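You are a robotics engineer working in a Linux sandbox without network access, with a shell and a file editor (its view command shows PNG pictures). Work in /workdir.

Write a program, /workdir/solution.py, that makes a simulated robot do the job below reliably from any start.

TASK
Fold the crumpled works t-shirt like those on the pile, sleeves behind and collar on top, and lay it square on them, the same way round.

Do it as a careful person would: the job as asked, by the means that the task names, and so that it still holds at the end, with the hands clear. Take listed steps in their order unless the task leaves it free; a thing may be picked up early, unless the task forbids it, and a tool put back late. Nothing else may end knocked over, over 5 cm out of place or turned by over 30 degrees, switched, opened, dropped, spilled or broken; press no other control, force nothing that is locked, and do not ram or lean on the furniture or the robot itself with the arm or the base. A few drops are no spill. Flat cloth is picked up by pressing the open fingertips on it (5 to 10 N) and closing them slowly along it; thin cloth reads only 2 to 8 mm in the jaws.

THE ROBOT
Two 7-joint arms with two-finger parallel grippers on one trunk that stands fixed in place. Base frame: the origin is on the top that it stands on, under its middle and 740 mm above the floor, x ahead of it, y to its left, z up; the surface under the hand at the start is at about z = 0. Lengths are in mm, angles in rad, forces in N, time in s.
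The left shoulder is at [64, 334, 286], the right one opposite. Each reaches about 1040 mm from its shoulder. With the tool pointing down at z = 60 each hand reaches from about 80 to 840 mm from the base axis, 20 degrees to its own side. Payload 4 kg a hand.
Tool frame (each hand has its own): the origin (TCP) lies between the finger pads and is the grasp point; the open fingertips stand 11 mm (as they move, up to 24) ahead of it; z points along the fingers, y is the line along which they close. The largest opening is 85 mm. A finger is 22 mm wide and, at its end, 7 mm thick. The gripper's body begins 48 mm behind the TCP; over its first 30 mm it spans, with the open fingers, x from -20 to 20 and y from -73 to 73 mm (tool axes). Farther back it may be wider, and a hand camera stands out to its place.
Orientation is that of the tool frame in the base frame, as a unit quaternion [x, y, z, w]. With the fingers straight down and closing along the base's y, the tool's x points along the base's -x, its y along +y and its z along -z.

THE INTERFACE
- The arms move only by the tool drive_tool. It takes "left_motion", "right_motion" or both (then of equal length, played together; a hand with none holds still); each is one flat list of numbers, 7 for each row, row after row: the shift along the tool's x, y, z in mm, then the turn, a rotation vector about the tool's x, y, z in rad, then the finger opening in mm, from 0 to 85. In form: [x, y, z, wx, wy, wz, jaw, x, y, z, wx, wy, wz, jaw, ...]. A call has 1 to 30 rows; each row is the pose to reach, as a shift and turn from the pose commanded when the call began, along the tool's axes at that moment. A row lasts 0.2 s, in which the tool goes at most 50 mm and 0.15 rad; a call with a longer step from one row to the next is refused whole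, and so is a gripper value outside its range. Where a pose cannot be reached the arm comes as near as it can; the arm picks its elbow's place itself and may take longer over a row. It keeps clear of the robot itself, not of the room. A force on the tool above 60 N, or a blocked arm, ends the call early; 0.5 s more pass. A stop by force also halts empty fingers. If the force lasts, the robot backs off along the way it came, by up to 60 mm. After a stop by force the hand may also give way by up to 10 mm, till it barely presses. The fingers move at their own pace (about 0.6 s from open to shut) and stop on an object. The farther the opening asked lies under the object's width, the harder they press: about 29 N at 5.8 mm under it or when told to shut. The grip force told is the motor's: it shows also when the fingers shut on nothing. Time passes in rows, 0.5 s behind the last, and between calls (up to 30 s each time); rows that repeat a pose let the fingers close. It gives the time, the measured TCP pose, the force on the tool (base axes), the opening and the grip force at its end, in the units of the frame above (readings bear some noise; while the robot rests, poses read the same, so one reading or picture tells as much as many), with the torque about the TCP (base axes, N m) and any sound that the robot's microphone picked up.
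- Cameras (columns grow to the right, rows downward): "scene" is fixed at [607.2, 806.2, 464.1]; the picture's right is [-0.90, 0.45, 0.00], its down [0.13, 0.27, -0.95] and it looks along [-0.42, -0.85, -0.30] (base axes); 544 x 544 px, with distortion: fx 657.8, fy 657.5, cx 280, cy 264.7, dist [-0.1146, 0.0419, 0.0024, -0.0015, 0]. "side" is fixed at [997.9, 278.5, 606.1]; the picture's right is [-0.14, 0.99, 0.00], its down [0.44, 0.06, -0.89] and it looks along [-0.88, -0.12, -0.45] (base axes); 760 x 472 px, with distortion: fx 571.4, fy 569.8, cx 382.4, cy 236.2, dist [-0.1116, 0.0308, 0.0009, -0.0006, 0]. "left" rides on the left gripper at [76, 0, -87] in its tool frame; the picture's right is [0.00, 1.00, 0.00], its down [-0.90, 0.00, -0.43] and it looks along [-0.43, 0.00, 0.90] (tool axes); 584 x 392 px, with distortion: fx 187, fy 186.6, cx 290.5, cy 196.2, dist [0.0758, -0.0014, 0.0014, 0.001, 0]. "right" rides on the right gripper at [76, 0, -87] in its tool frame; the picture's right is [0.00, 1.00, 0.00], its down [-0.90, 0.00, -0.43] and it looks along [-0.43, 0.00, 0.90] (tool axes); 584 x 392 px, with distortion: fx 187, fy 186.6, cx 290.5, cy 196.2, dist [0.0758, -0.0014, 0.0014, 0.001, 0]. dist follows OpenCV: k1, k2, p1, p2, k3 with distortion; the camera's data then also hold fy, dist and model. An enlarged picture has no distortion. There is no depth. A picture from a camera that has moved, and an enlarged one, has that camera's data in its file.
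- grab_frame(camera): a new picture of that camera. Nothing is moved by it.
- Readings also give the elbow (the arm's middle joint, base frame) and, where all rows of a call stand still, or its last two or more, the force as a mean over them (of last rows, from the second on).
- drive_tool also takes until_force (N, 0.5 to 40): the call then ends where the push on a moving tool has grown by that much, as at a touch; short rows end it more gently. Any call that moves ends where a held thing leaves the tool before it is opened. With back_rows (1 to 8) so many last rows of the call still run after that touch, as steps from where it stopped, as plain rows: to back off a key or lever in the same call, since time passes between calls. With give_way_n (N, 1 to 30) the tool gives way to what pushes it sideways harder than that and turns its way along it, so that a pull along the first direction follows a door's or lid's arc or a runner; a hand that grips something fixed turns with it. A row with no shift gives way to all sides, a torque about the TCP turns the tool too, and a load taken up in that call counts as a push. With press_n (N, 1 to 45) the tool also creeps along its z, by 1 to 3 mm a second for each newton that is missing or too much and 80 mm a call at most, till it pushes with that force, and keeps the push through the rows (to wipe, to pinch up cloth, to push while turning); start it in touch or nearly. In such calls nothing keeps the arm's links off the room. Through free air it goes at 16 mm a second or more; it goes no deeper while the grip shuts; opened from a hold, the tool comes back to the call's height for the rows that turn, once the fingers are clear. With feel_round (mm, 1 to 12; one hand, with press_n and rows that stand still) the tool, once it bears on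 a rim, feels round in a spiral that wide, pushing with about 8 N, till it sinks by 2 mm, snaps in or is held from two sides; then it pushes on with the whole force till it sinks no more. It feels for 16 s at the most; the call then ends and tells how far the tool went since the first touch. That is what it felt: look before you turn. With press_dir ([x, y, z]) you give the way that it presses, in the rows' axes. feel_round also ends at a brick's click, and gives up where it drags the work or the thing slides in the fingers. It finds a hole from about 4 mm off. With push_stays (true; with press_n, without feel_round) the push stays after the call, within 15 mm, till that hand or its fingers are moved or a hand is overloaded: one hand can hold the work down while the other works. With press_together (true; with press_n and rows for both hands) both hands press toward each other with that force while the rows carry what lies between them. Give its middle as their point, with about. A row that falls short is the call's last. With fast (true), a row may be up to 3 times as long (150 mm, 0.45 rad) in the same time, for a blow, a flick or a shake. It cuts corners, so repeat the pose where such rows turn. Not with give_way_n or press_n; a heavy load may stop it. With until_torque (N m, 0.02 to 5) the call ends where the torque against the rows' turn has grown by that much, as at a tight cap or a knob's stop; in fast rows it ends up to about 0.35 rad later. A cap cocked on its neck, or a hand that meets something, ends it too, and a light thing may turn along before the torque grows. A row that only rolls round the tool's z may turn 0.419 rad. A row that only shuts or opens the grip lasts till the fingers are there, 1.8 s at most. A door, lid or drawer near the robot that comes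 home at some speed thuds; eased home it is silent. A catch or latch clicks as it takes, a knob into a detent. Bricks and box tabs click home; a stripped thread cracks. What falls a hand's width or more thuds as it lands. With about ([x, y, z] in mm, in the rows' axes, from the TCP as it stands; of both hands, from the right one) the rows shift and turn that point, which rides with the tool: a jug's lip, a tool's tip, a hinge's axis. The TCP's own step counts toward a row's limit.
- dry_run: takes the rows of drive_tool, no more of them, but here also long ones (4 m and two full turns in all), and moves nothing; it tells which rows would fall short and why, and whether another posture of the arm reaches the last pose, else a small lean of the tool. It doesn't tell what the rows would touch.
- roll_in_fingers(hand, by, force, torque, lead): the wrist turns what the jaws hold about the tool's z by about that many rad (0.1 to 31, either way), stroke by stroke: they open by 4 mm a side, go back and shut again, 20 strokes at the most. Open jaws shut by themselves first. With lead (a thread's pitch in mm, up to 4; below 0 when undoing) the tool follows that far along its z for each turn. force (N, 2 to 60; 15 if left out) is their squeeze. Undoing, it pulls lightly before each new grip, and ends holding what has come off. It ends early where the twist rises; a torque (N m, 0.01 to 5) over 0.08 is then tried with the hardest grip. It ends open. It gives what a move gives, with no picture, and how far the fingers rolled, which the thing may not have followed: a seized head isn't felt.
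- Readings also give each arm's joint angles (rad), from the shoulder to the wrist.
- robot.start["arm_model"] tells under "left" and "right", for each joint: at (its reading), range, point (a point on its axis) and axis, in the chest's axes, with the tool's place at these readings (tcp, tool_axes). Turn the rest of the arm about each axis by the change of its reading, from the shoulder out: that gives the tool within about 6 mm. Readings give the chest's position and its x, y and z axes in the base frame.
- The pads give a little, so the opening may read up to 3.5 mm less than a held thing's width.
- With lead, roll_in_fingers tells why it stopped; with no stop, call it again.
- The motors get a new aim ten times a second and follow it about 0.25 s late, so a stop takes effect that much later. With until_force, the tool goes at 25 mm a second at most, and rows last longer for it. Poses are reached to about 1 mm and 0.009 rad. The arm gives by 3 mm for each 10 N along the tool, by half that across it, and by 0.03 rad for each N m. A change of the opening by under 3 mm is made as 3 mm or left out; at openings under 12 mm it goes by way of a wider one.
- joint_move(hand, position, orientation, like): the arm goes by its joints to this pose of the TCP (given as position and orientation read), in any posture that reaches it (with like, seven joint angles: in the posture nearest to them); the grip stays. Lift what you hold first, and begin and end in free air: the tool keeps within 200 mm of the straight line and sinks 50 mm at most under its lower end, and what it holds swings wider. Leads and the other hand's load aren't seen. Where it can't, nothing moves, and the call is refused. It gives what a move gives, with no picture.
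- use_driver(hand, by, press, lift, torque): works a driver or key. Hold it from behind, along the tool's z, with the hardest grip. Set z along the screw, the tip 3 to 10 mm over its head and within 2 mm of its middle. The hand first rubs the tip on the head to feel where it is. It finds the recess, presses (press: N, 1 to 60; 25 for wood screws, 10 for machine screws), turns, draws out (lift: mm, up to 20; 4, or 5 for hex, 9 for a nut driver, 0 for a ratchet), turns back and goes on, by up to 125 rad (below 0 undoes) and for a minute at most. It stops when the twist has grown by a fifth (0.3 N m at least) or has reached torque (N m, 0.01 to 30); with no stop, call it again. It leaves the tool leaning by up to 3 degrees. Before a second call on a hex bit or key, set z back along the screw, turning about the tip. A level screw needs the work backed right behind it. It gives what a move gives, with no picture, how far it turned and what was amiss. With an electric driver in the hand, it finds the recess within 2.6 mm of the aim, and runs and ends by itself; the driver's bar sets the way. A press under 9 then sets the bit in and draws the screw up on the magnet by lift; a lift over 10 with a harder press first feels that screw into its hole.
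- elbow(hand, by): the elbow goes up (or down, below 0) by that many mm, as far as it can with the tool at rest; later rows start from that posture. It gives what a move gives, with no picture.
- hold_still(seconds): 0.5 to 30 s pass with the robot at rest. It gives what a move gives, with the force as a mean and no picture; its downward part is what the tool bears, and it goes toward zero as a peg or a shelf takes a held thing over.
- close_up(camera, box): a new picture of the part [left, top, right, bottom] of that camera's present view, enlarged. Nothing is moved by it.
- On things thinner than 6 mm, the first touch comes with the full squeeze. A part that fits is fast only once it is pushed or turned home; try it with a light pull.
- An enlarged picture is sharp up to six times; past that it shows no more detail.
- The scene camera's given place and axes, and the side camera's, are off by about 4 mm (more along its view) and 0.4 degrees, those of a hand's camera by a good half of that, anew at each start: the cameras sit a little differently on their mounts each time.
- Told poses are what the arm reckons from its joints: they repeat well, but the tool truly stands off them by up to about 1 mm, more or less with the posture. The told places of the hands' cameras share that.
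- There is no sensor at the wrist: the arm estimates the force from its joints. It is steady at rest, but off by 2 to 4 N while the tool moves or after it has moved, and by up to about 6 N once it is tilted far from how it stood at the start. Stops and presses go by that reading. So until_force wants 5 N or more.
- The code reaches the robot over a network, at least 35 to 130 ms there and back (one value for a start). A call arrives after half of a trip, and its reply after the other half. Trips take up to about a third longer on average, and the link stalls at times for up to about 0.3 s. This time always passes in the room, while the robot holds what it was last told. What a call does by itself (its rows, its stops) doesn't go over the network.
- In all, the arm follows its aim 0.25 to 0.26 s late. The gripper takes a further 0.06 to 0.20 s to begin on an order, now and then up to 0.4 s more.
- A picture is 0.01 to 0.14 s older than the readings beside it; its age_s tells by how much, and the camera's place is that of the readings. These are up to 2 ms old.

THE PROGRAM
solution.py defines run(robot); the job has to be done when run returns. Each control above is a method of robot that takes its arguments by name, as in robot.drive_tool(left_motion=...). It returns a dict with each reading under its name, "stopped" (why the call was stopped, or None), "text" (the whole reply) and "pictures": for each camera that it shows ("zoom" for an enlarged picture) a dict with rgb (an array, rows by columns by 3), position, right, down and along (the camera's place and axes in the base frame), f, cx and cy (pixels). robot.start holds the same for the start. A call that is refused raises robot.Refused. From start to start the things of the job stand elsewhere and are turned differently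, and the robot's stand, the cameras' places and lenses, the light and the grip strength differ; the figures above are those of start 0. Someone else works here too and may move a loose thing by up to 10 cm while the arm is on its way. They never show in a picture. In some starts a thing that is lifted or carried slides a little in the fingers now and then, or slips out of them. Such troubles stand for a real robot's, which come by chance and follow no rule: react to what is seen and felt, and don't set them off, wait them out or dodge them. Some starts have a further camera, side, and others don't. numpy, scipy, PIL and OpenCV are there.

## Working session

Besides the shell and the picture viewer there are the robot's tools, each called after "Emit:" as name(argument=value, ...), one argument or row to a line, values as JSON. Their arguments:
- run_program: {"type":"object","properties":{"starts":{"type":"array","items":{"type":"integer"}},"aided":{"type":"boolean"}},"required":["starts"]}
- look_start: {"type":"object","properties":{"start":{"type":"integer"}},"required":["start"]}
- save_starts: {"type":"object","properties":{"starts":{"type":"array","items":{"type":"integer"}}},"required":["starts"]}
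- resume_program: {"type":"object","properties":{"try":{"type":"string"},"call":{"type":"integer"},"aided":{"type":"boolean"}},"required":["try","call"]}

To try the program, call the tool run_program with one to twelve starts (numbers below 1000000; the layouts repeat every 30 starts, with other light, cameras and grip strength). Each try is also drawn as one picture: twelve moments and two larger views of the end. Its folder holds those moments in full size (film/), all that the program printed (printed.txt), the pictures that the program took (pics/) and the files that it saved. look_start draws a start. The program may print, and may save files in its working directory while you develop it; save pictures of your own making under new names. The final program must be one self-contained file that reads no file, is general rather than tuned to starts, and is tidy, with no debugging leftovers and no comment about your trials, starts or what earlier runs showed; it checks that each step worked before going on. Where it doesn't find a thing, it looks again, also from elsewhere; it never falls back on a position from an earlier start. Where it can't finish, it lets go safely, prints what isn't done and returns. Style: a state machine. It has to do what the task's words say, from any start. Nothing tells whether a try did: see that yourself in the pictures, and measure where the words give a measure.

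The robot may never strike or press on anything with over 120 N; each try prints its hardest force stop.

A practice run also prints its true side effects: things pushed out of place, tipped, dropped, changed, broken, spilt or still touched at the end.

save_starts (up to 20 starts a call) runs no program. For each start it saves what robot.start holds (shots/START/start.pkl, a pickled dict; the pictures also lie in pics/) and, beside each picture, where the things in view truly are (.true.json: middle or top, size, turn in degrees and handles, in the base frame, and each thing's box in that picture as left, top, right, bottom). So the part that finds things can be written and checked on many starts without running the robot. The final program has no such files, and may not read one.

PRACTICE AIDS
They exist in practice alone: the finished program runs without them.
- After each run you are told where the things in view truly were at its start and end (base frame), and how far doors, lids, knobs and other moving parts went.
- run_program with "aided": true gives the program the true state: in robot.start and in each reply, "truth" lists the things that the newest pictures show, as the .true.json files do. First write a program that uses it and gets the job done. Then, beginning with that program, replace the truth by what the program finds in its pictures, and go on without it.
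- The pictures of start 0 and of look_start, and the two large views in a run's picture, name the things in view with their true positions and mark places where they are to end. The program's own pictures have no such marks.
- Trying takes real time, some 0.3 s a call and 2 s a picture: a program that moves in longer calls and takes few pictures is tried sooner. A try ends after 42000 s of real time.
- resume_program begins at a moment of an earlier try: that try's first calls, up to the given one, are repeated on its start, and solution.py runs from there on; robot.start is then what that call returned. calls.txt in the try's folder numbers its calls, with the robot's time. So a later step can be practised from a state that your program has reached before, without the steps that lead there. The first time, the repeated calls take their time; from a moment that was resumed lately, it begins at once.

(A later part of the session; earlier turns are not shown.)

```bash
cd /workdir; ls; wc -l prog/*.py; cat prog/a_motion.py
```

```text
__pycache__
an.py
build.sh
ex
geo.py
lay.py
lg.sh
mf.sh
mk.sh
mont.py
ms.py
mt.py
pics
pk.py
prog
runs
rv.py
sheet.py
shots
sim
solution.py
src
start0
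tj.py
v
   296 prog/a_motion.py
   179 prog/b_vision.py
   508 prog/c_job.py
    91 prog/d_debug.py
  1074 prog/dev.py
   983 prog/final.py
  3131 total
"""Folds the crumpled t-shirt and lays it on the pile of folded ones.

The shirt is hung from its lowest tip, hand after hand, until the hands have its diagonal; the tip that
then hangs lowest is the other sleeve. Held by both sleeves it is laid out. Lifting it by a fold line and
laying it down again tucks the rest behind: first the lower half, then, on the pile, both sides.
"""
import cv2
import numpy as np
from scipy import ndimage
from scipy.spatial.transform import Rotation

PI = np.pi
UP = np.array([0.0, 0.0, 1.0])
LEVEL = np.zeros(3)
HANDS = ("left", "right")
SIDE = {"left": 1, "right": -1}


class Mishap(Exception):
    """A step did not give what it should."""


def vec(*values):
    return np.array(values, float)


def length(v):
    return np.linalg.norm(v, axis=-1)


def unit(v):
    return v / (length(v)[..., None] + 1e-9)


def heading(angle):
    return vec(np.cos(angle), np.sin(angle), 0.0)


def bearing(v):
    return float(np.arctan2(v[1], v[0]))


def wrap(angle):
    return (angle + PI) % (2 * PI) - PI


def at_height(p, z):
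    return vec(p[0], p[1], z)


def turn(rotation_vector):
    return Rotation.from_rotvec(rotation_vector).as_matrix()


def turn_between(first, second):
    return Rotation.from_matrix(first.T @ second).as_rotvec()


def other(hand):
    return HANDS[hand == "left"]


def pose(tip, yaw, tilt=LEVEL):
    """A hand's pose: its shut fingertips, the way its camera stands out, and the way its fingers tilt."""
    return np.r_[tip, yaw, tilt]


def gap(a, b, c, d):
    """Distances between the line pieces a-b and c-d."""
    e, f, g = b - a, d - c, a - c
    ee, ef, ff, eg, fg = ((p * q).sum(-1) for p, q in ((e, e), (e, f), (f, f), (e, g), (f, g)))
    s = np.clip((ef * fg - ff * eg) / (ee * ff - ef * ef + 1e-3), 0, 1)
    t = np.clip((ef * s + fg) / (ff + 1e-6), 0, 1)
    s = np.clip((ef * t - eg) / (ee + 1e-6), 0, 1)
    return length(g + s[..., None] * e - t[..., None] * f)


class Site:
    """Level axes on the bench: u to the right of a shirt as one looks at it, v toward its collar."""

    def __init__(self, origin, angle):
        self.origin, self.angle = at_height(origin, 0), angle
        self.u, self.v = heading(angle), heading(angle + PI / 2)

    def at(self, u, v, z=0.0):
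        return self.origin + np.multiply.outer(u, self.u) + np.multiply.outer(v, self.v) + np.multiply.outer(z, UP)

    def of(self, p):
        return (p - self.origin) @ self.u, (p - self.origin) @ self.v

    def shifted(self, u, v, angle=0.0):
        return Site(self.at(u, v), self.angle + angle)


class Arm:
    """The geometry of one arm with its elbow up."""

    UPPER, FORE, HAND, FINGER = 421.0, 314.0, 334.0, 24.0
    LEANS = np.arange(-0.9, 2.2, 0.01)
    RADII = vec(48, 48, 44, 44, 26, 24, 16)

    def __init__(self, model, chest):
        points = np.array(model["point"]) + chest
        self.shoulder = at_height(points[0], points[1][2])

    def outward(self, p):
        return bearing(p[:3] - self.shoulder)

    def easier_yaw(self, p, yaw):
        """Of the two yaws that give the same closing line, the one that turns the wrist less."""
        return yaw if abs(wrap(yaw - self.outward(p))) < PI / 2 else yaw + PI

    def stance(self, wish):
        """Tilts the hand as little more as the arm needs. Gives the tool's axes, elbow, wrist and strain."""
        tip, yaw = wish[:3], wish[3]
        tilts = wish[4:] + np.outer(self.LEANS, heading(self.outward(tip)))
        angle = length(tilts)[:, None]
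        fingers = unit(tilts) * np.sin(angle) - UP * np.cos(angle)
        wrist = tip - self.HAND * fingers
        reach = wrist - self.shoulder
        span, out = length(reach), reach * (1, 1, 0)
        bend = np.arccos(np.clip((span ** 2 - self.UPPER ** 2 - self.FORE ** 2) / (2 * self.UPPER * self.FORE), -1, 1))
        rise = np.arctan2(length(out), reach[:, 2]) - np.arctan2(self.FORE * np.sin(bend), self.UPPER + self.FORE * np.cos(bend))
        elbow = self.shoulder + self.UPPER * (unit(out) * np.sin(rise)[:, None] + np.outer(np.cos(rise), UP))
        flex = np.arccos(np.clip((unit(wrist - elbow) * fingers).sum(1), -1, 1))
        strain = np.maximum.reduce([(span - np.interp(tip[2], [60, 280], [724, 705])) / 300, bend - 2.42, flex - 1.85,
                                    (130 - out @ heading(self.outward(tip))) / 300, 0 * span])
        i = np.argmin(100 * strain + np.abs(self.LEANS))
        axes = turn(np.cross(tilts[i], UP)) @ np.column_stack([heading(yaw), heading(yaw - PI / 2), -UP])
        return axes, elbow[i], wrist[i], strain[i]

    def links(self, tip, axes, elbow):
        """The ends of the rods, RADII thick, that enclose the arm."""
        x, y, z = axes.T
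        wrist, palm = tip - self.HAND * z, tip - 85 * z
        ends = [(at_height(self.shoulder, 0), self.shoulder), (self.shoulder, elbow), (elbow, wrist), (wrist, palm - 45 * z),
                (palm - 45 * y, palm + 45 * y), (palm - 40 * z, palm + 76 * x - 35 * z), (palm, tip - 12 * z)]
        return np.array(ends).transpose(1, 0, 2)

    def joints(self, wish):
        """Rough joint angles for a pose."""
        axes, elbow, wrist, _ = self.stance(wish)
        out = self.outward(wrist)
        upper, fore, hand = (np.arctan2(d @ heading(out), d[2]) % (2 * PI) for d in (elbow - self.shoulder, wrist - elbow, axes[:, 2]))
        return [float(wrap(q)) for q in (-out, upper, 0, fore - upper, 0, hand - fore, out - wish[3])]


class Body:
    """The robot's moves in the base frame."""

    MAST = np.array([[[0, 0, 0], [-90, 0, 105], [-10, 0, 110]], [[0, 0, 60], [75, 0, 105], [-185, 0, 740]]], float)
    MAST_RADII = vec(48, 26, 20)

    def __init__(self, robot):
        self.robot, self.reading = robot, robot.start
        chest = vec(*robot.start["chest position"])
        self.arms = {hand: Arm(robot.start["arm_model"][hand], chest) for hand in HANDS}
        self.jaw = {hand: 85.0 for hand in HANDS}
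        self.holding = []

    def tool(self, hand):
        return vec(*self.reading[hand + "_position"]), Rotation.from_quat(self.reading[hand + "_orientation"]).as_matrix()

    def tip(self, hand):
        point, axes = self.tool(hand)
        return point + Arm.FINGER * axes[:, 2]

    def pose(self, hand):
        tip, axes = self.tip(hand), self.tool(hand)[1]
        tilt = unit(at_height(axes[:, 2], 0)) * np.arccos(np.clip(-axes[2, 2], -1, 1))
        return pose(tip, bearing(turn(np.cross(UP, tilt)) @ axes[:, 0]), tilt)

    def offset(self, hand, shift):
        return self.pose(hand) + pose(shift, 0)

    def has_cloth(self, hand):
        return self.jaw[hand] == 0 and self.reading[hand + "_width"] > 1.0

    def rods(self):
        """Starts, ends and radii of the rods that enclose the robot as it stands."""
        links = [self.arms[h].links(self.tip(h), self.tool(h)[1], vec(*self.reading[h + "_elbow"])) for h in HANDS]
        return (*np.concatenate([*links, self.MAST], axis=1), np.r_[Arm.RADII, Arm.RADII, self.MAST_RADII])

    def drive(self, rows, **options):
        """Plays rows of (fingertip, axes, opening) for each hand, from where the hands stand."""
        motions = {}
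        for hand, path in rows.items():
            origin, start = self.tool(hand)
            motions[hand + "_motion"] = [float(x) for tip, axes, jaw in path for x in (
                *(start.T @ (tip - Arm.FINGER * axes[:, 2] - origin)), *turn_between(start, axes), jaw)]
            self.jaw[hand] = path[-1][2]
        self.reading = self.robot.drive_tool(**motions, **options)

    def rows(self, ways, step):
        """Cuts the hands' ways into rows. Gives them with the number of the leg that each belongs to."""
        def unwound(hand, wish):
            out = self.arms[hand].outward(wish)
            return pose(at_height(wish, max(wish[2], 0)), out + wrap(wish[3] - out), wish[4:])

        stops = {hand: [unwound(hand, wish) for wish in (self.pose(hand), *way)] for hand, way in ways.items()}
        last = {hand: (self.tip(hand), self.tool(hand)[1]) for hand in ways}
        rows, legs = {hand: [] for hand in ways}, []
        for leg in range(max(map(len, ways.values()))):
            fine, cost = {}, np.full(16, 1e-4)
            for hand, way in ways.items():
                wishes = np.linspace(stops[hand][min(leg, len(way))], stops[hand][min(leg + 1, len(way))], 17)[1:]
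                fine[hand] = [last[hand]] + [(wish[:3], self.arms[hand].stance(wish)[0]) for wish in wishes]
                last[hand] = fine[hand][-1]
                tips, axes = map(np.array, zip(*fine[hand]))
                turns = Rotation.from_matrix(axes[:-1].transpose(0, 2, 1) @ axes[1:]).magnitude()
                shifts = length(np.diff(tips - Arm.FINGER * axes[:, :, 2], axis=0))
                cost = np.maximum.reduce([cost, shifts / step, turns / 0.14])
            total = np.r_[0, np.cumsum(cost)]
            for k in np.interp(np.linspace(0, total[-1], int(np.ceil(total[-1])) + 1)[1:], total, np.arange(17)):
                i = min(int(k), 15)
                legs.append(leg)
                for hand, path in fine.items():
                    (tip, axes), (next_tip, next_axes) = path[i:i + 2]
                    rows[hand].append((tip + (next_tip - tip) * (k - i), axes @ turn(turn_between(axes, next_axes) * (k - i)), self.jaw[hand]))
        return rows, legs

    def move(self, ways, step=47.0, jaw=None, rest=0):
        """Takes the hands together through their lists of poses, and checks that what they hold comes along."""
        self.jaw.update({hand: float(jaw) for hand in ways if jaw is not None and hand not in self.holding})
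        setbacks = 0
        while True:
            rows, legs = self.rows(ways, step)
            self.drive({hand: (path + path[-1:] * rest)[:30] for hand, path in rows.items()})
            self.check_holds()
            misses = np.max([[length(tip - self.tip(hand)) for tip, _, _ in path[:30]] for hand, path in rows.items()], axis=0)
            stuck = self.reading["stopped"] or misses[-1] > 14
            if not stuck and len(legs) <= 30:
                return
            setbacks += bool(stuck)
            if setbacks > 2:
                raise Mishap(f"the hands did not get there ({self.reading['stopped']})")
            if stuck:
                self.raise_elbows(ways)
            leg = legs[min(np.argmin(misses) + 1, len(legs) - 1)] if stuck else legs[30]
            ways = {hand: way[min(leg, len(way) - 1):] for hand, way in ways.items()}

    def feel(self, ways, force):
        """Moves slowly until something resists; tells whether anything did."""
        self.drive({hand: path[:30] for hand, path in self.rows(ways, 20.0)[0].items()}, until_force=force)
        self.check_holds()
        return bool(self.reading["stopped"])

    def swing(self, hand, wish):
        """Goes by the joints, which leaves the elbow up."""
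        arm = self.arms[hand]
        axes = arm.stance(wish)[0]
        try:
            self.reading = self.robot.joint_move(
                hand=hand, position=(wish[:3] - Arm.FINGER * axes[:, 2]).tolist(), like=arm.joints(wish),
                orientation=Rotation.from_matrix(axes).as_quat().tolist())
        except self.robot.Refused:
            self.move({hand: [wish]})

    def raise_elbows(self, hands=HANDS):
        for hand in hands:
            astray = self.arms[hand].stance(self.pose(hand))[1] - self.reading[hand + "_elbow"]
            if length(astray) > 80:
                try:
                    self.reading = self.robot.elbow(hand=hand, by=float(max(astray[2], 0) + 15))
                except self.robot.Refused:
                    continue

    def set_jaws(self, hands, openings, **options):
        self.drive({hand: [(self.tip(hand), self.tool(hand)[1], float(jaw)) for jaw in openings] for hand in hands}, **options)

    def pinch(self, spots, jaw):
        """Comes down on lying cloth, presses and shuts. If a hand gets none, all of these let go again."""
        self.move({hand: [spot + pose(110 * UP, 0), spot + pose(10 * UP, 0)] for hand, spot in spots.items()}, jaw=jaw)
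        self.set_jaws(spots, [jaw] * 6, press_n=7)
        self.set_jaws(spots, [0.7 * jaw, 0.4 * jaw, 0], press_n=7)
        if self.reading["stopped"]:
            self.set_jaws(spots, [0, 0], press_n=7)
        if all(map(self.has_cloth, spots)):
            self.holding += spots
            return True
        self.set_jaws(spots, [jaw])
        self.move({hand: [self.offset(hand, 120 * UP)] for hand in spots})
        return False

    def let_go(self, hands, jaw=50):
        self.holding = [hand for hand in self.holding if hand not in hands]
        self.set_jaws(hands, [jaw])

    def check_holds(self):
        kept = [hand for hand in self.holding if self.has_cloth(hand)]
        if kept != self.holding:
            self.holding = kept
            raise Mishap("the cloth slipped out of the fingers")

    def view(self, camera):
        return View(self.robot.grab_frame(camera=camera)["pictures"][camera], self, camera)
```

```bash
cd /workdir; cat prog/b_vision.py
```

```text
class View:
    """A picture, read at points of the room."""

    def __init__(self, picture, body, camera):
        self.picture, self.place = picture, vec(*picture["position"])
        self.rgb = cv2.GaussianBlur(picture["rgb"].astype("f4"), (0, 0), 0.6)
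        self.hidden = np.zeros(self.rgb.shape[:2], "u1")
        for i, (start, end, radius) in enumerate(zip(*body.rods())):
            if camera not in HANDS or i // len(Arm.RADII) != HANDS.index(camera) or i % len(Arm.RADII) < 2:
                self.hide(np.linspace(start, end, int(length(end - start) / 20) + 2), radius + 8)
        if camera in HANDS:
            rows, columns = np.indices(self.hidden.shape)
            x, y = np.abs(columns - picture["cx"]) / picture["f"], (rows - picture["cy"]) / picture["f"]
            self.hidden[(y > 0.14) & ((x > 0.3) | (y > 0.62) | (body.jaw[camera] < 80))] = 1

    def project(self, points):
        picture = self.picture
        x, y, depth = ((points - self.place) @ vec(*picture[axis]) for axis in ("right", "down", "along"))
        depth = np.maximum(depth, 1e-3)
        x, y = x / depth, y / depth
        r2 = np.minimum(x * x + y * y, 9)
        k1, k2, p1, p2, k3 = picture.get("dist", (0,) * 5)
        radial = 1 + r2 * (k1 + r2 * (k2 + r2 * k3))
        column = picture["f"] * (x * radial + 2 * p1 * x * y + p2 * (r2 + 2 * x * x)) + picture["cx"]
        row = picture.get("fy", picture["f"]) * (y * radial + p1 * (r2 + 2 * y * y) + 2 * p2 * x * y) + picture["cy"]
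        return np.where(r2 < 6, column, -9).astype("f4"), np.where(r2 < 6, row, -9).astype("f4"), depth

    def inside(self, points):
        """How far points lie inside the field of view."""
        column, row, depth = self.project(points)
        rows, columns = self.hidden.shape
        return np.minimum.reduce([column, columns - column, row, rows - row]) * depth / self.picture["f"]

    def hide(self, centres, radius):
        for column, row, depth in zip(*self.project(centres)):
            if column != -9 and depth > radius:
                cv2.circle(self.hidden, (int(column), int(row)), int(self.picture["f"] * radius / depth), 1, -1)

    def read(self, points):
        """The colours at a grid of points, and which of them are in sight."""
        column, row, _ = self.project(points)
        hidden = cv2.remap(self.hidden, column, row, cv2.INTER_NEAREST, borderValue=1)
        return cv2.remap(self.rgb, column, row, cv2.INTER_LINEAR, borderMode=cv2.BORDER_REPLICATE), hidden == 0


def is_blue(rgb):
    red, green, blue = np.moveaxis(rgb, -1, 0)
    return ((blue - red) / (blue + red + 12) > 0.17) & (blue > 1.08 * green)


class Map:
    """What some views show on a level grid over a site."""

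    def __init__(self, views, site, u_range, v_range, pitch=2.0, height=6.0):
        self.site, self.pitch = site, pitch
        self.u, self.v = np.meshgrid(*(np.arange(low, high + 1.0, pitch) for low, high in (u_range, v_range)))
        self.points = site.at(self.u, self.v, height(site.at(self.u, self.v)) if callable(height) else height)
        colours, seen = map(np.array, zip(*(view.read(self.points) for view in views)))
        count = np.maximum(seen.sum(0), 1)
        self.seen = seen.any(0)
        self.rgb = (colours * seen[..., None]).sum(0) / count[..., None]
        self.blue = ndimage.binary_opening((is_blue(colours) & seen).sum(0) > 0.6 * count)
        self.cloth = ndimage.binary_fill_holes(ndimage.binary_closing(self.blue, iterations=2) | self.blue)
        self.bare = self.seen & ~self.cloth

    def largest(self, mask, least_area=0.0):
        labels, count = ndimage.label(mask)
        areas = np.bincount(labels.ravel())[1:] * self.pitch ** 2
        if count == 0 or areas.max() < least_area:
            return None
        return labels == 1 + np.argmax(areas)

    def outmost(self, mask, way):
        """The middle of the mask's end in that direction, and the way from there into the cloth."""
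        points = self.points[mask]
        reach = points @ way
        end = points[reach > reach.max() - 5].mean(0)
        return at_height(end, 0), unit(at_height(points[length(points - end) < 55].mean(0) - end - way, 0))


class Pile:
    """The folded shirts: a rectangle with sloping shoulders and a collar."""

    def __init__(self, site, width=280.0, long=362.0, top=38.0):
        self.site, self.width, self.long, self.top = site, width, long, top

    def outside(self, points):
        """How far points lie outside the pile's rectangle; below 0 inside it."""
        u, v = self.site.of(points)
        u, v = np.abs(u) - self.width / 2, np.abs(v) - self.long / 2
        return np.hypot(np.maximum(u, 0), np.maximum(v, 0)) + np.minimum(np.maximum(u, v), 0)

    def off_sight(self, eye, points):
        """How far the lines of sight through these points pass from the pile."""
        rays = (points - eye) / np.maximum(eye[2] - points[..., 2:], 1)
        return np.minimum(*(self.outside(eye + rays * (eye[2] - z)) for z in (0, self.top)))

    def surface(self, points):
        """The height of cloth that is draped over the pile."""
        return 6 + self.top * np.clip(1 - self.outside(points) / 50, 0, 1)

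    def outline(self):
        u, v = self.width / 2, self.long / 2
        half = [(u, -v), (u, v - 35), (0.52 * u, v), (0.3 * u, v - 14)]
        return self.site.at(*np.array(half + [(-a, b) for a, b in half[::-1]]).T)

    def rim(self, offset):
        """Evenly spaced points all round the outline, that far outside it."""
        corners = self.outline()
        return np.vstack([np.linspace(a, b, int(length(b - a) / 10) + 2)[1:-1] + offset * np.cross(unit(b - a), UP)
                          for a, b in zip(corners, np.roll(corners, -1, axis=0))])

    @staticmethod
    def search(views):
        """The place in these views that looks most like the pile, or None."""
        chart = Map(views, Site(LEVEL, 0.0), (-700, 1100), (-1000, 1000), 8.0, 30.0)
        evidence = chart.cloth.astype("f4") - chart.bare
        u, v = np.meshgrid(*[np.arange(-256, 257, 8.0)] * 2)
        best = (0.72, None)
        for angle in np.arange(0, PI, PI / 24):
            outside = Pile(Site(LEVEL, angle)).outside(np.dstack([u, v, 0 * u]))
            inner, ring = (outside < -8) & (outside > -50), (outside > 14) & (outside < 45)
            scores = cv2.filter2D(evidence, -1, (inner / inner.sum() - ring / ring.sum()).astype("f4") / 2, borderType=cv2.BORDER_CONSTANT)
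            if scores.max() > best[0]:
                best = (scores.max(), Pile(Site(chart.points.reshape(-1, 3)[scores.argmax()], angle)))
        return best[1]

    def refit(self, view, either_way=False):
        """Fits the outline to a view from above; gives the fitted pile, or None if it does not show."""
        chart = Map([view], self.site, (-300, 300), (-330, 330), 2.0, self.top - 6)
        evidence = cv2.GaussianBlur(chart.cloth.astype("f4") - chart.bare, (0, 0), 1.5)

        def shaped(values):
            return Pile(self.site.shifted(values[0], values[1], values[2] / 200), *values[3:], self.top)

        def score(values):
            u, v = self.site.of(np.stack([shaped(values).rim(offset) for offset in (-9, -1)]))
            inner, outer = ndimage.map_coordinates(evidence, [(v + 330) / 2, (u + 300) / 2], order=1).mean(1)
            return (inner - outer) / 2

        blob = chart.largest(ndimage.binary_opening(chart.cloth & (self.outside(chart.points) < 60), iterations=8), 50000)
        if blob is None:
            return None
        (u, v), _, degrees = cv2.minAreaRect(np.c_[chart.u[blob], chart.v[blob]].astype("f4"))
        fits = []
        for half_turns in range(1 + either_way):
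            values = vec(u, v, 200 * (wrap(4 * np.radians(degrees)) / 4 + half_turns * PI), self.width, self.long)
            for size in (6, 6, 3, 3, 1.5, 1.5, 0.7):
                for change in size * np.eye(5):
                    values = max((values, values + change, values - change), key=score)
            fits.append(values)
        values = max(fits, key=score)
        return shaped(values) if score(values) > 0.45 else None


class Bench:
    """The bench's front edge and its back panel, which run along the pile's u axis."""

    PANEL_HEIGHT = 470.0

    def __init__(self, view, pile):
        self.site = pile.site
        chart = Map([view], self.site, (-200, 200), (-700, 900), 6.0, 0.0)
        tint = np.log((chart.rgb[..., :1] + 4) / (chart.rgb[..., 1:] + 4))
        bare = chart.seen & ~ndimage.binary_dilation(chart.cloth, iterations=3)
        usual = np.median(tint[bare & (np.abs(chart.v - pile.long / 2) < 150)], axis=0)
        strange = (bare & (length(tint - usual) > 0.1)).sum(1) > 0.6 * bare.sum(1) - ~chart.seen.any(1)
        v = chart.v[:, 0]
        self.front = max(v[strange & (v < -pile.long / 2)], default=v[0]) + 3
        self.back = min(v[strange & (v > pile.long / 2 + 60)], default=v[-1]) - 3

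    def inside(self, points):
        v = self.site.of(points)[1]
        return np.minimum(v - self.front, self.back - 30 - v)

    def off_panel(self, points):
        return np.maximum(self.back - 30 - self.site.of(points)[1], points[..., 2] - self.PANEL_HEIGHT)
```

```bash
cd /workdir; sed -n 1,270p prog/c_job.py
```

```text
class Shirt:
    """The measures of the t-shirt, in mm."""

    HALF_BODY = 225.0
    DIAGONAL = 740.0          # between the pinches at a sleeve's tip and at the opposite corner of the hem
    SPAN = 690.0              # between the pinches at the tips of both sleeves
    LOBE = 420.0              # how far the free sleeve hangs under the diagonal
    HEM_DROP = 495.0          # how far the hem hangs under the held sleeves
    LOWER_PART = 300.0        # from the hem to the cross fold
    COLLAR_DROP = 340.0       # how far the collar hangs under the held cross fold
    SLEEVE_DROP = 490.0       # how far the far sleeve hangs under the held side fold


AHEAD, ACROSS = heading(0.0), heading(PI / 2)


class Job:
    """The state machine: each state does one step, checks it and gives the next state."""

    TIME_LIMIT = 700.0
    MISHAP_LIMIT = 8
    HANG_HEIGHT = 850.0
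    SHOW_HEIGHT = 570.0
    HALF_FOLD_AT = (-115.0, -190.0)

    def __init__(self, robot):
        self.body = Body(robot)
        self.arms = self.body.arms
        self.bench = self.home = self.pile = self.station = None
        self.first_hand, self.first_way = None, -0.5
        self.span = self.drop = self.lobe_place = None
        self.poor_holds = 0
        self.undone = ["the shirt is not folded and on the pile"]

    def run(self):
        state, mishaps = self.survey, 0
        while state:
            try:
                state = state()
            except (Mishap, self.body.robot.Refused) as mishap:
                print("Set back:", mishap)
                mishaps += 1
                closing = state in (self.give_up, self.return_pile, self.finish)
                state = (None if state == self.finish else self.finish) if closing else self.recover
            late = self.body.reading["time"] > self.TIME_LIMIT or mishaps > self.MISHAP_LIMIT
            if late and state in (self.recover, self.pick_up, self.take_lowest):
                state = self.give_up
        print("Not done: " + "; ".join(self.undone) if self.undone else "The shirt lies folded on the pile.")

    # Room and reach

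    def room(self, points, pile=None):
        """The distance from points on the bench to the nearest edge or thing."""
        fixtures = [(LEVEL, 95)] + [(at_height(arm.shoulder, 0), 50) for arm in self.arms.values()]
        return np.minimum.reduce([self.bench.inside(points), (pile or self.pile).outside(points),
                                  *(length((points - centre)[..., :2]) - radius for centre, radius in fixtures)])

    def reach(self, hand, points):
        """How far points lie inside the ring in which that hand can pinch upright."""
        distance = length((points - self.arms[hand].shoulder)[..., :2])
        return np.minimum(distance - 245, 770 - distance)

    def ease(self, poses):
        """The least margin of these poses of the hands: of reach, and from the robot and the back panel."""
        margins, links = [], []
        for hand, wish in poses.items():
            axes, elbow, _, strain = self.arms[hand].stance(wish)
            starts, ends = self.arms[hand].links(wish[:3], axes, elbow)
            links.append((starts[:, None], ends[:, None]))
            margins += [np.min(gap(*links[-1], *Body.MAST) - Arm.RADII[:, None] - Body.MAST_RADII),
                        np.min(self.bench.off_panel(np.linspace(starts, ends, 5)) - Arm.RADII), 100 - 3000 * strain]
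        if len(links) == 2:
            margins.append(np.min(gap(*links[0], links[1][0][:, 0], links[1][1][:, 0]) - Arm.RADII[:, None] - Arm.RADII))
        return min(margins)

    def ease_of(self, ways):
        return min(self.ease(dict(zip(ways, poses))) for poses in zip(*ways.values()))

    def headroom(self, hand, points):
        """The margin of that hand when it holds something up at these points."""
        distance, nearest = length((points - self.arms[hand].shoulder)[..., :2]), np.interp(points[..., 2], [300, 500, 800], [150, 290, 400])
        return np.minimum.reduce([distance - nearest, 800 - distance, self.bench.off_panel(points) - 50, points[..., 0] - 150])

    def best_spot(self, margins, angles=(0.0,)):
        """The spot ahead of the robot, and the direction there, whose least margin is greatest."""
        points = Site(LEVEL, 0.0).at(*np.mgrid[200:601:10, -400:401:10].reshape(2, -1))
        merits = np.array([np.min(margins(points, heading(angle)), axis=0) for angle in angles])
        i, j = np.unravel_index(np.argmax(merits), merits.shape)
        return points[j], heading(angles[i])

    def waiting(self, hand, watching=None):
        """A pose out on the hand's own side, from which its camera may watch a point."""
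        arm = self.arms[hand]
        poses = [pose(at_height(arm.shoulder + 390 * heading(angle), 330), 0.0) for angle in SIDE[hand] * vec(0.35, 0.1, -0.15)]
        wish = max(poses, key=lambda wish: min(self.ease({hand: wish}), 60))
        return wish if watching is None else self.upright(hand, wish[:3], watching - wish[:3])

    def hands_along(self, way):
        """The hands in their order along that direction."""
        return sorted(HANDS, key=lambda hand: self.arms[hand].shoulder @ way)

    def upright(self, hand, tip, closing, tilt=LEVEL):
        """A pose whose fingers close along the given direction."""
        return pose(tip, self.arms[hand].easier_yaw(tip, bearing(closing) + PI / 2), tilt)

    def facing(self, hand, tip, way, tilt=LEVEL):
        """A pose with the camera that way, as nearly as the wrist allows."""
        out = self.arms[hand].outward(tip)
        return pose(tip, out + np.clip(wrap(bearing(way) - out), -1.7, 1.7), tilt)

    def overhead(self, hand, centre, wide_way, height=440.0):
        """A pose from which the hand's camera sees the bench round a point."""
        wish = self.upright(hand, at_height(centre, height), wide_way)
        for _ in range(3):
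            axes = self.arms[hand].stance(wish)[0]
            eye, sight = wish[:3] + axes @ (76, 0, -111), axes @ (-0.09, 0, 1)
            wish[:2] += 0.6 * (centre - eye + sight * eye[2] / sight[2])[:2]
        return wish

    def nearest_hand(self, point):
        return max((hand for hand in HANDS if hand not in self.body.holding), key=lambda hand: self.reach(hand, point))

    def fixed_views(self):
        return [self.body.view(camera) for camera in ("scene", "side") if camera in self.body.robot.start["pictures"]]

    # The ways of the three drapes

    def spread_ways(self, pile, span=Shirt.SPAN, drop=Shirt.HEM_DROP):
        """Lays the shirt over the pile, hem first, and ends with the sleeves as far apart as there is room."""
        site, hem = pile.site, 10 - pile.long / 2
        for last in np.arange(span / 2, 190, -25):
            stops = [(span / 2, hem - 10, drop + pile.top + 40, 0), (span / 2, hem - 10, drop + pile.top, 0),
                     (span / 2, hem + 330, drop + pile.top - 330, 0.5), (last, hem + 450, 75, 0.8)]
            ways = {hand: [self.upright(hand, site.at(side * u, v, z), site.v, tilt * site.v) for u, v, z, tilt in stops]
                    for side, hand in zip((-1, 1), self.hands_along(site.u))}
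            if self.ease({hand: way[-1] for hand, way in ways.items()}) > 20:
                break
        return ways

    def half_fold_ways(self, pile, span=2 * Shirt.HALF_BODY - 30):
        """Lays the shirt down collar first, so that its lower part comes to lie underneath."""
        site, ways = pile.site.shifted(*self.HALF_FOLD_AT), {}
        for side, hand in zip((-1, 1), self.hands_along(site.u)):
            fold = site.at(side * span / 2, 0)
            tips = [site.at(side * span / 2, 350, Shirt.COLLAR_DROP + pile.top + 40), site.at(side * span / 2, 350, Shirt.COLLAR_DROP + 12),
                    fold + (12 + pile.surface(fold)) * UP]
            ways[hand] = [self.upright(hand, tip, site.v) for tip in tips]
        return ways

    def side_fold_ways(self, pile, span=250.0):
        """Lays the far sleeve and side on the pile, and the shirt's front back over them."""
        site, half, ways = pile.site, pile.width / 2, {}
        stops = [(half - 245, Shirt.SLEEVE_DROP + 55, 0), (half - 245, Shirt.SLEEVE_DROP + 5, 0), (half - 5, 250, 0.6), (0, 118, 0.6), (8 - half, 26, 0.6)]
        for along, hand in zip((22, 22 + span), self.hands_along(site.v)):
            ways[hand] = [pose(site.at(u, along - pile.long / 2, pile.top + z), bearing(-site.v), tilt * site.u) for u, z, tilt in stops]
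        return ways

    def choose_station(self):
        """Where the pile has to stand for both hands to work on it: at home if that will do."""
        site = self.home.site
        distance = max(length((site.at(self.home.width / 2, 22 - self.home.long / 2) - arm.shoulder)[:2]) for arm in self.arms.values())
        shift = 0.0 if 940 < distance < 1015 else 970 - distance
        return Pile(site.shifted(shift, 0), self.home.width, self.home.long, self.home.top)

    # Steps that several states use

    def look_at_pile(self, either_way=False):
        """Measures where the pile stands; gives the view."""
        site = self.pile.site
        hand = self.nearest_hand(site.origin)
        for height, wide_way in ((420, site.v), (470, site.u)):
            self.body.move({hand: [self.overhead(hand, site.origin, wide_way, height)]}, jaw=85)
            view = self.body.view(hand)
            pile = self.pile.refit(view, either_way)
            if pile:
                self.pile = pile
                return view
        raise Mishap("the pile does not show where it was")

    def push_pile(self, goal):
        """Slides the pile there with two fingertips at its side, and looks whether it has come."""
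        for _ in range(4):
            site = self.pile.site
            u, v = site.of(goal.origin)
            if max(abs(u), abs(v)) < 22:
                return True
            way, distance, half = (np.sign(u) * site.u, abs(u), self.pile.width / 2) if abs(u) > abs(v) else (np.sign(v) * site.v, abs(v), self.pile.long / 2)
            tilt = 0.6 * (way @ unit(site.origin) > 0.3)
            hand = self.nearest_hand(site.origin + (distance / 2 - half - 400 * tilt) * way)
            start = site.origin - (half + 7 - 25 * tilt) * way
            wish = self.upright(hand, start, np.cross(UP, way), tilt * way)
            self.body.move({hand: [wish + pose(200 * UP - 30 * way, 0), wish + pose(-30 * way, 0)]}, jaw=85)
            self.body.move({hand: [wish + pose(distance * way, 0)]}, step=22)
            self.body.move({hand: [wish + pose((distance - 35) * way, 0), wish + pose((distance - 35) * way + 200 * UP, 0)]})
            self.pile.site = Site(site.origin + distance * way, site.angle)
            self.look_at_pile()
        return False

    def loose_cloth(self, chart):
        """The largest piece of cloth on the bench beside the pile."""
        mask = chart.largest(chart.cloth & (self.pile.outside(chart.points) > 22) & (self.bench.inside(chart.points) > -20), 2500)
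        if mask is None:
            raise Mishap("no cloth shows where the shirt should lie")
        return mask

    def pinch_tip(self, hand, guess, way, height=270.0):
        """Looks for the end of the lying cloth in that direction and pinches it; gives where it lay."""
        for _ in range(3):
            self.body.move({hand: [self.facing(hand, at_height(guess + 20 * way, height), way)]}, jaw=85)
            chart = Map([self.body.view(hand)], Site(guess, bearing(way)), (-260, 240), (-190, 190))
            tip, inward = chart.outmost(self.loose_cloth(chart), way)
            if length(tip - guess) < 150 or self.room(tip) < 25:
                if self.room(tip + 20 * inward) < 25 or self.reach(hand, tip + 20 * inward) < -60:
                    raise Mishap("the tip of the cloth lies out of reach")
                if self.body.pinch({hand: self.facing(hand, tip + 20 * inward, -inward)}, 45):
                    return tip
            guess = tip
        raise Mishap("the fingers got no hold of the tip")

    def lower_edge(self, site, long, deep, views):
        """Places along a site's v axis and how high the hanging cloth ends there, by the views that show it."""
        z, v, u = np.mgrid[10:440:10, -long:long + 1:10, -deep:deep + 1:10]
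        points = site.at(u, v, z).reshape(len(z), -1, 3)
        colours, seen = map(np.array, zip(*(view.read(points) for view in views)))
        seen &= np.array([self.pile.off_sight(view.place, points) for view in views]) > 15
        labels, count = ndimage.label(((is_blue(colours) | ~seen).all(0) & seen.any(0)).reshape(z.shape).any(2))
        if count == 0:
            raise Mishap("no shirt hangs from the hands")
        cloth = labels == 1 + np.argmax(np.bincount(labels.ravel())[1:])
        return v[0, :, 0], ndimage.median_filter(np.where(cloth, z[..., 0], 440).min(0), 3)

    def between_hands(self):
        return length(self.body.tip("left") - self.body.tip("right"))

    def holds(self, site, u, z, places):
        """Poses of hands that hold the cloth out along a site's v axis."""
        return {hand: self.facing(hand, site.at(u, v, z), SIDE[hand] * site.v + site.u) for hand, v in places.items()}

    def stretch(self, longest):
        """Draws the held cloth taut; gives the distance between the hands then."""
        left, right = map(self.body.tip, HANDS)
        pull = unit(left - right) * (longest - length(left - right)) / 2
        self.body.feel({hand: [self.body.offset(hand, SIDE[hand] * pull)] for hand in HANDS}, 6)
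        return self.between_hands()

    def look_down(self, hand, centre, wide_way):
        """Lifts both open hands off the cloth and looks at it with one."""
        body, idle = self.body, other(hand)
        clear = {h: body.offset(h, 130 * UP - 30 * body.tool(h)[1][:, 2]) for h in HANDS}
        body.move({hand: [clear[hand], self.overhead(hand, centre, wide_way)], idle: [clear[idle], self.waiting(idle)]}, jaw=85)
        body.raise_elbows()
        return body.view(hand)

    # States

    def survey(self):
        """Finds the pile, its height and the bench's edges."""
        body = self.body
        body.move({hand: [body.offset(hand, (500 - body.tip(hand)[2]) * UP)] for hand in HANDS})
        views = self.fixed_views()
        for angles in ((-0.3, 0.5), (1.3,), (2.1,)):
            for hand in HANDS:
                for angle in SIDE[hand] * vec(*angles):
                    body.swing(hand, pose(at_height(self.arms[hand].shoulder + 370 * heading(angle), 540), angle, 0.3 * heading(angle)))
                    views.append(body.view(hand))
            self.pile = Pile.search(views)
            if self.pile:
                break
```

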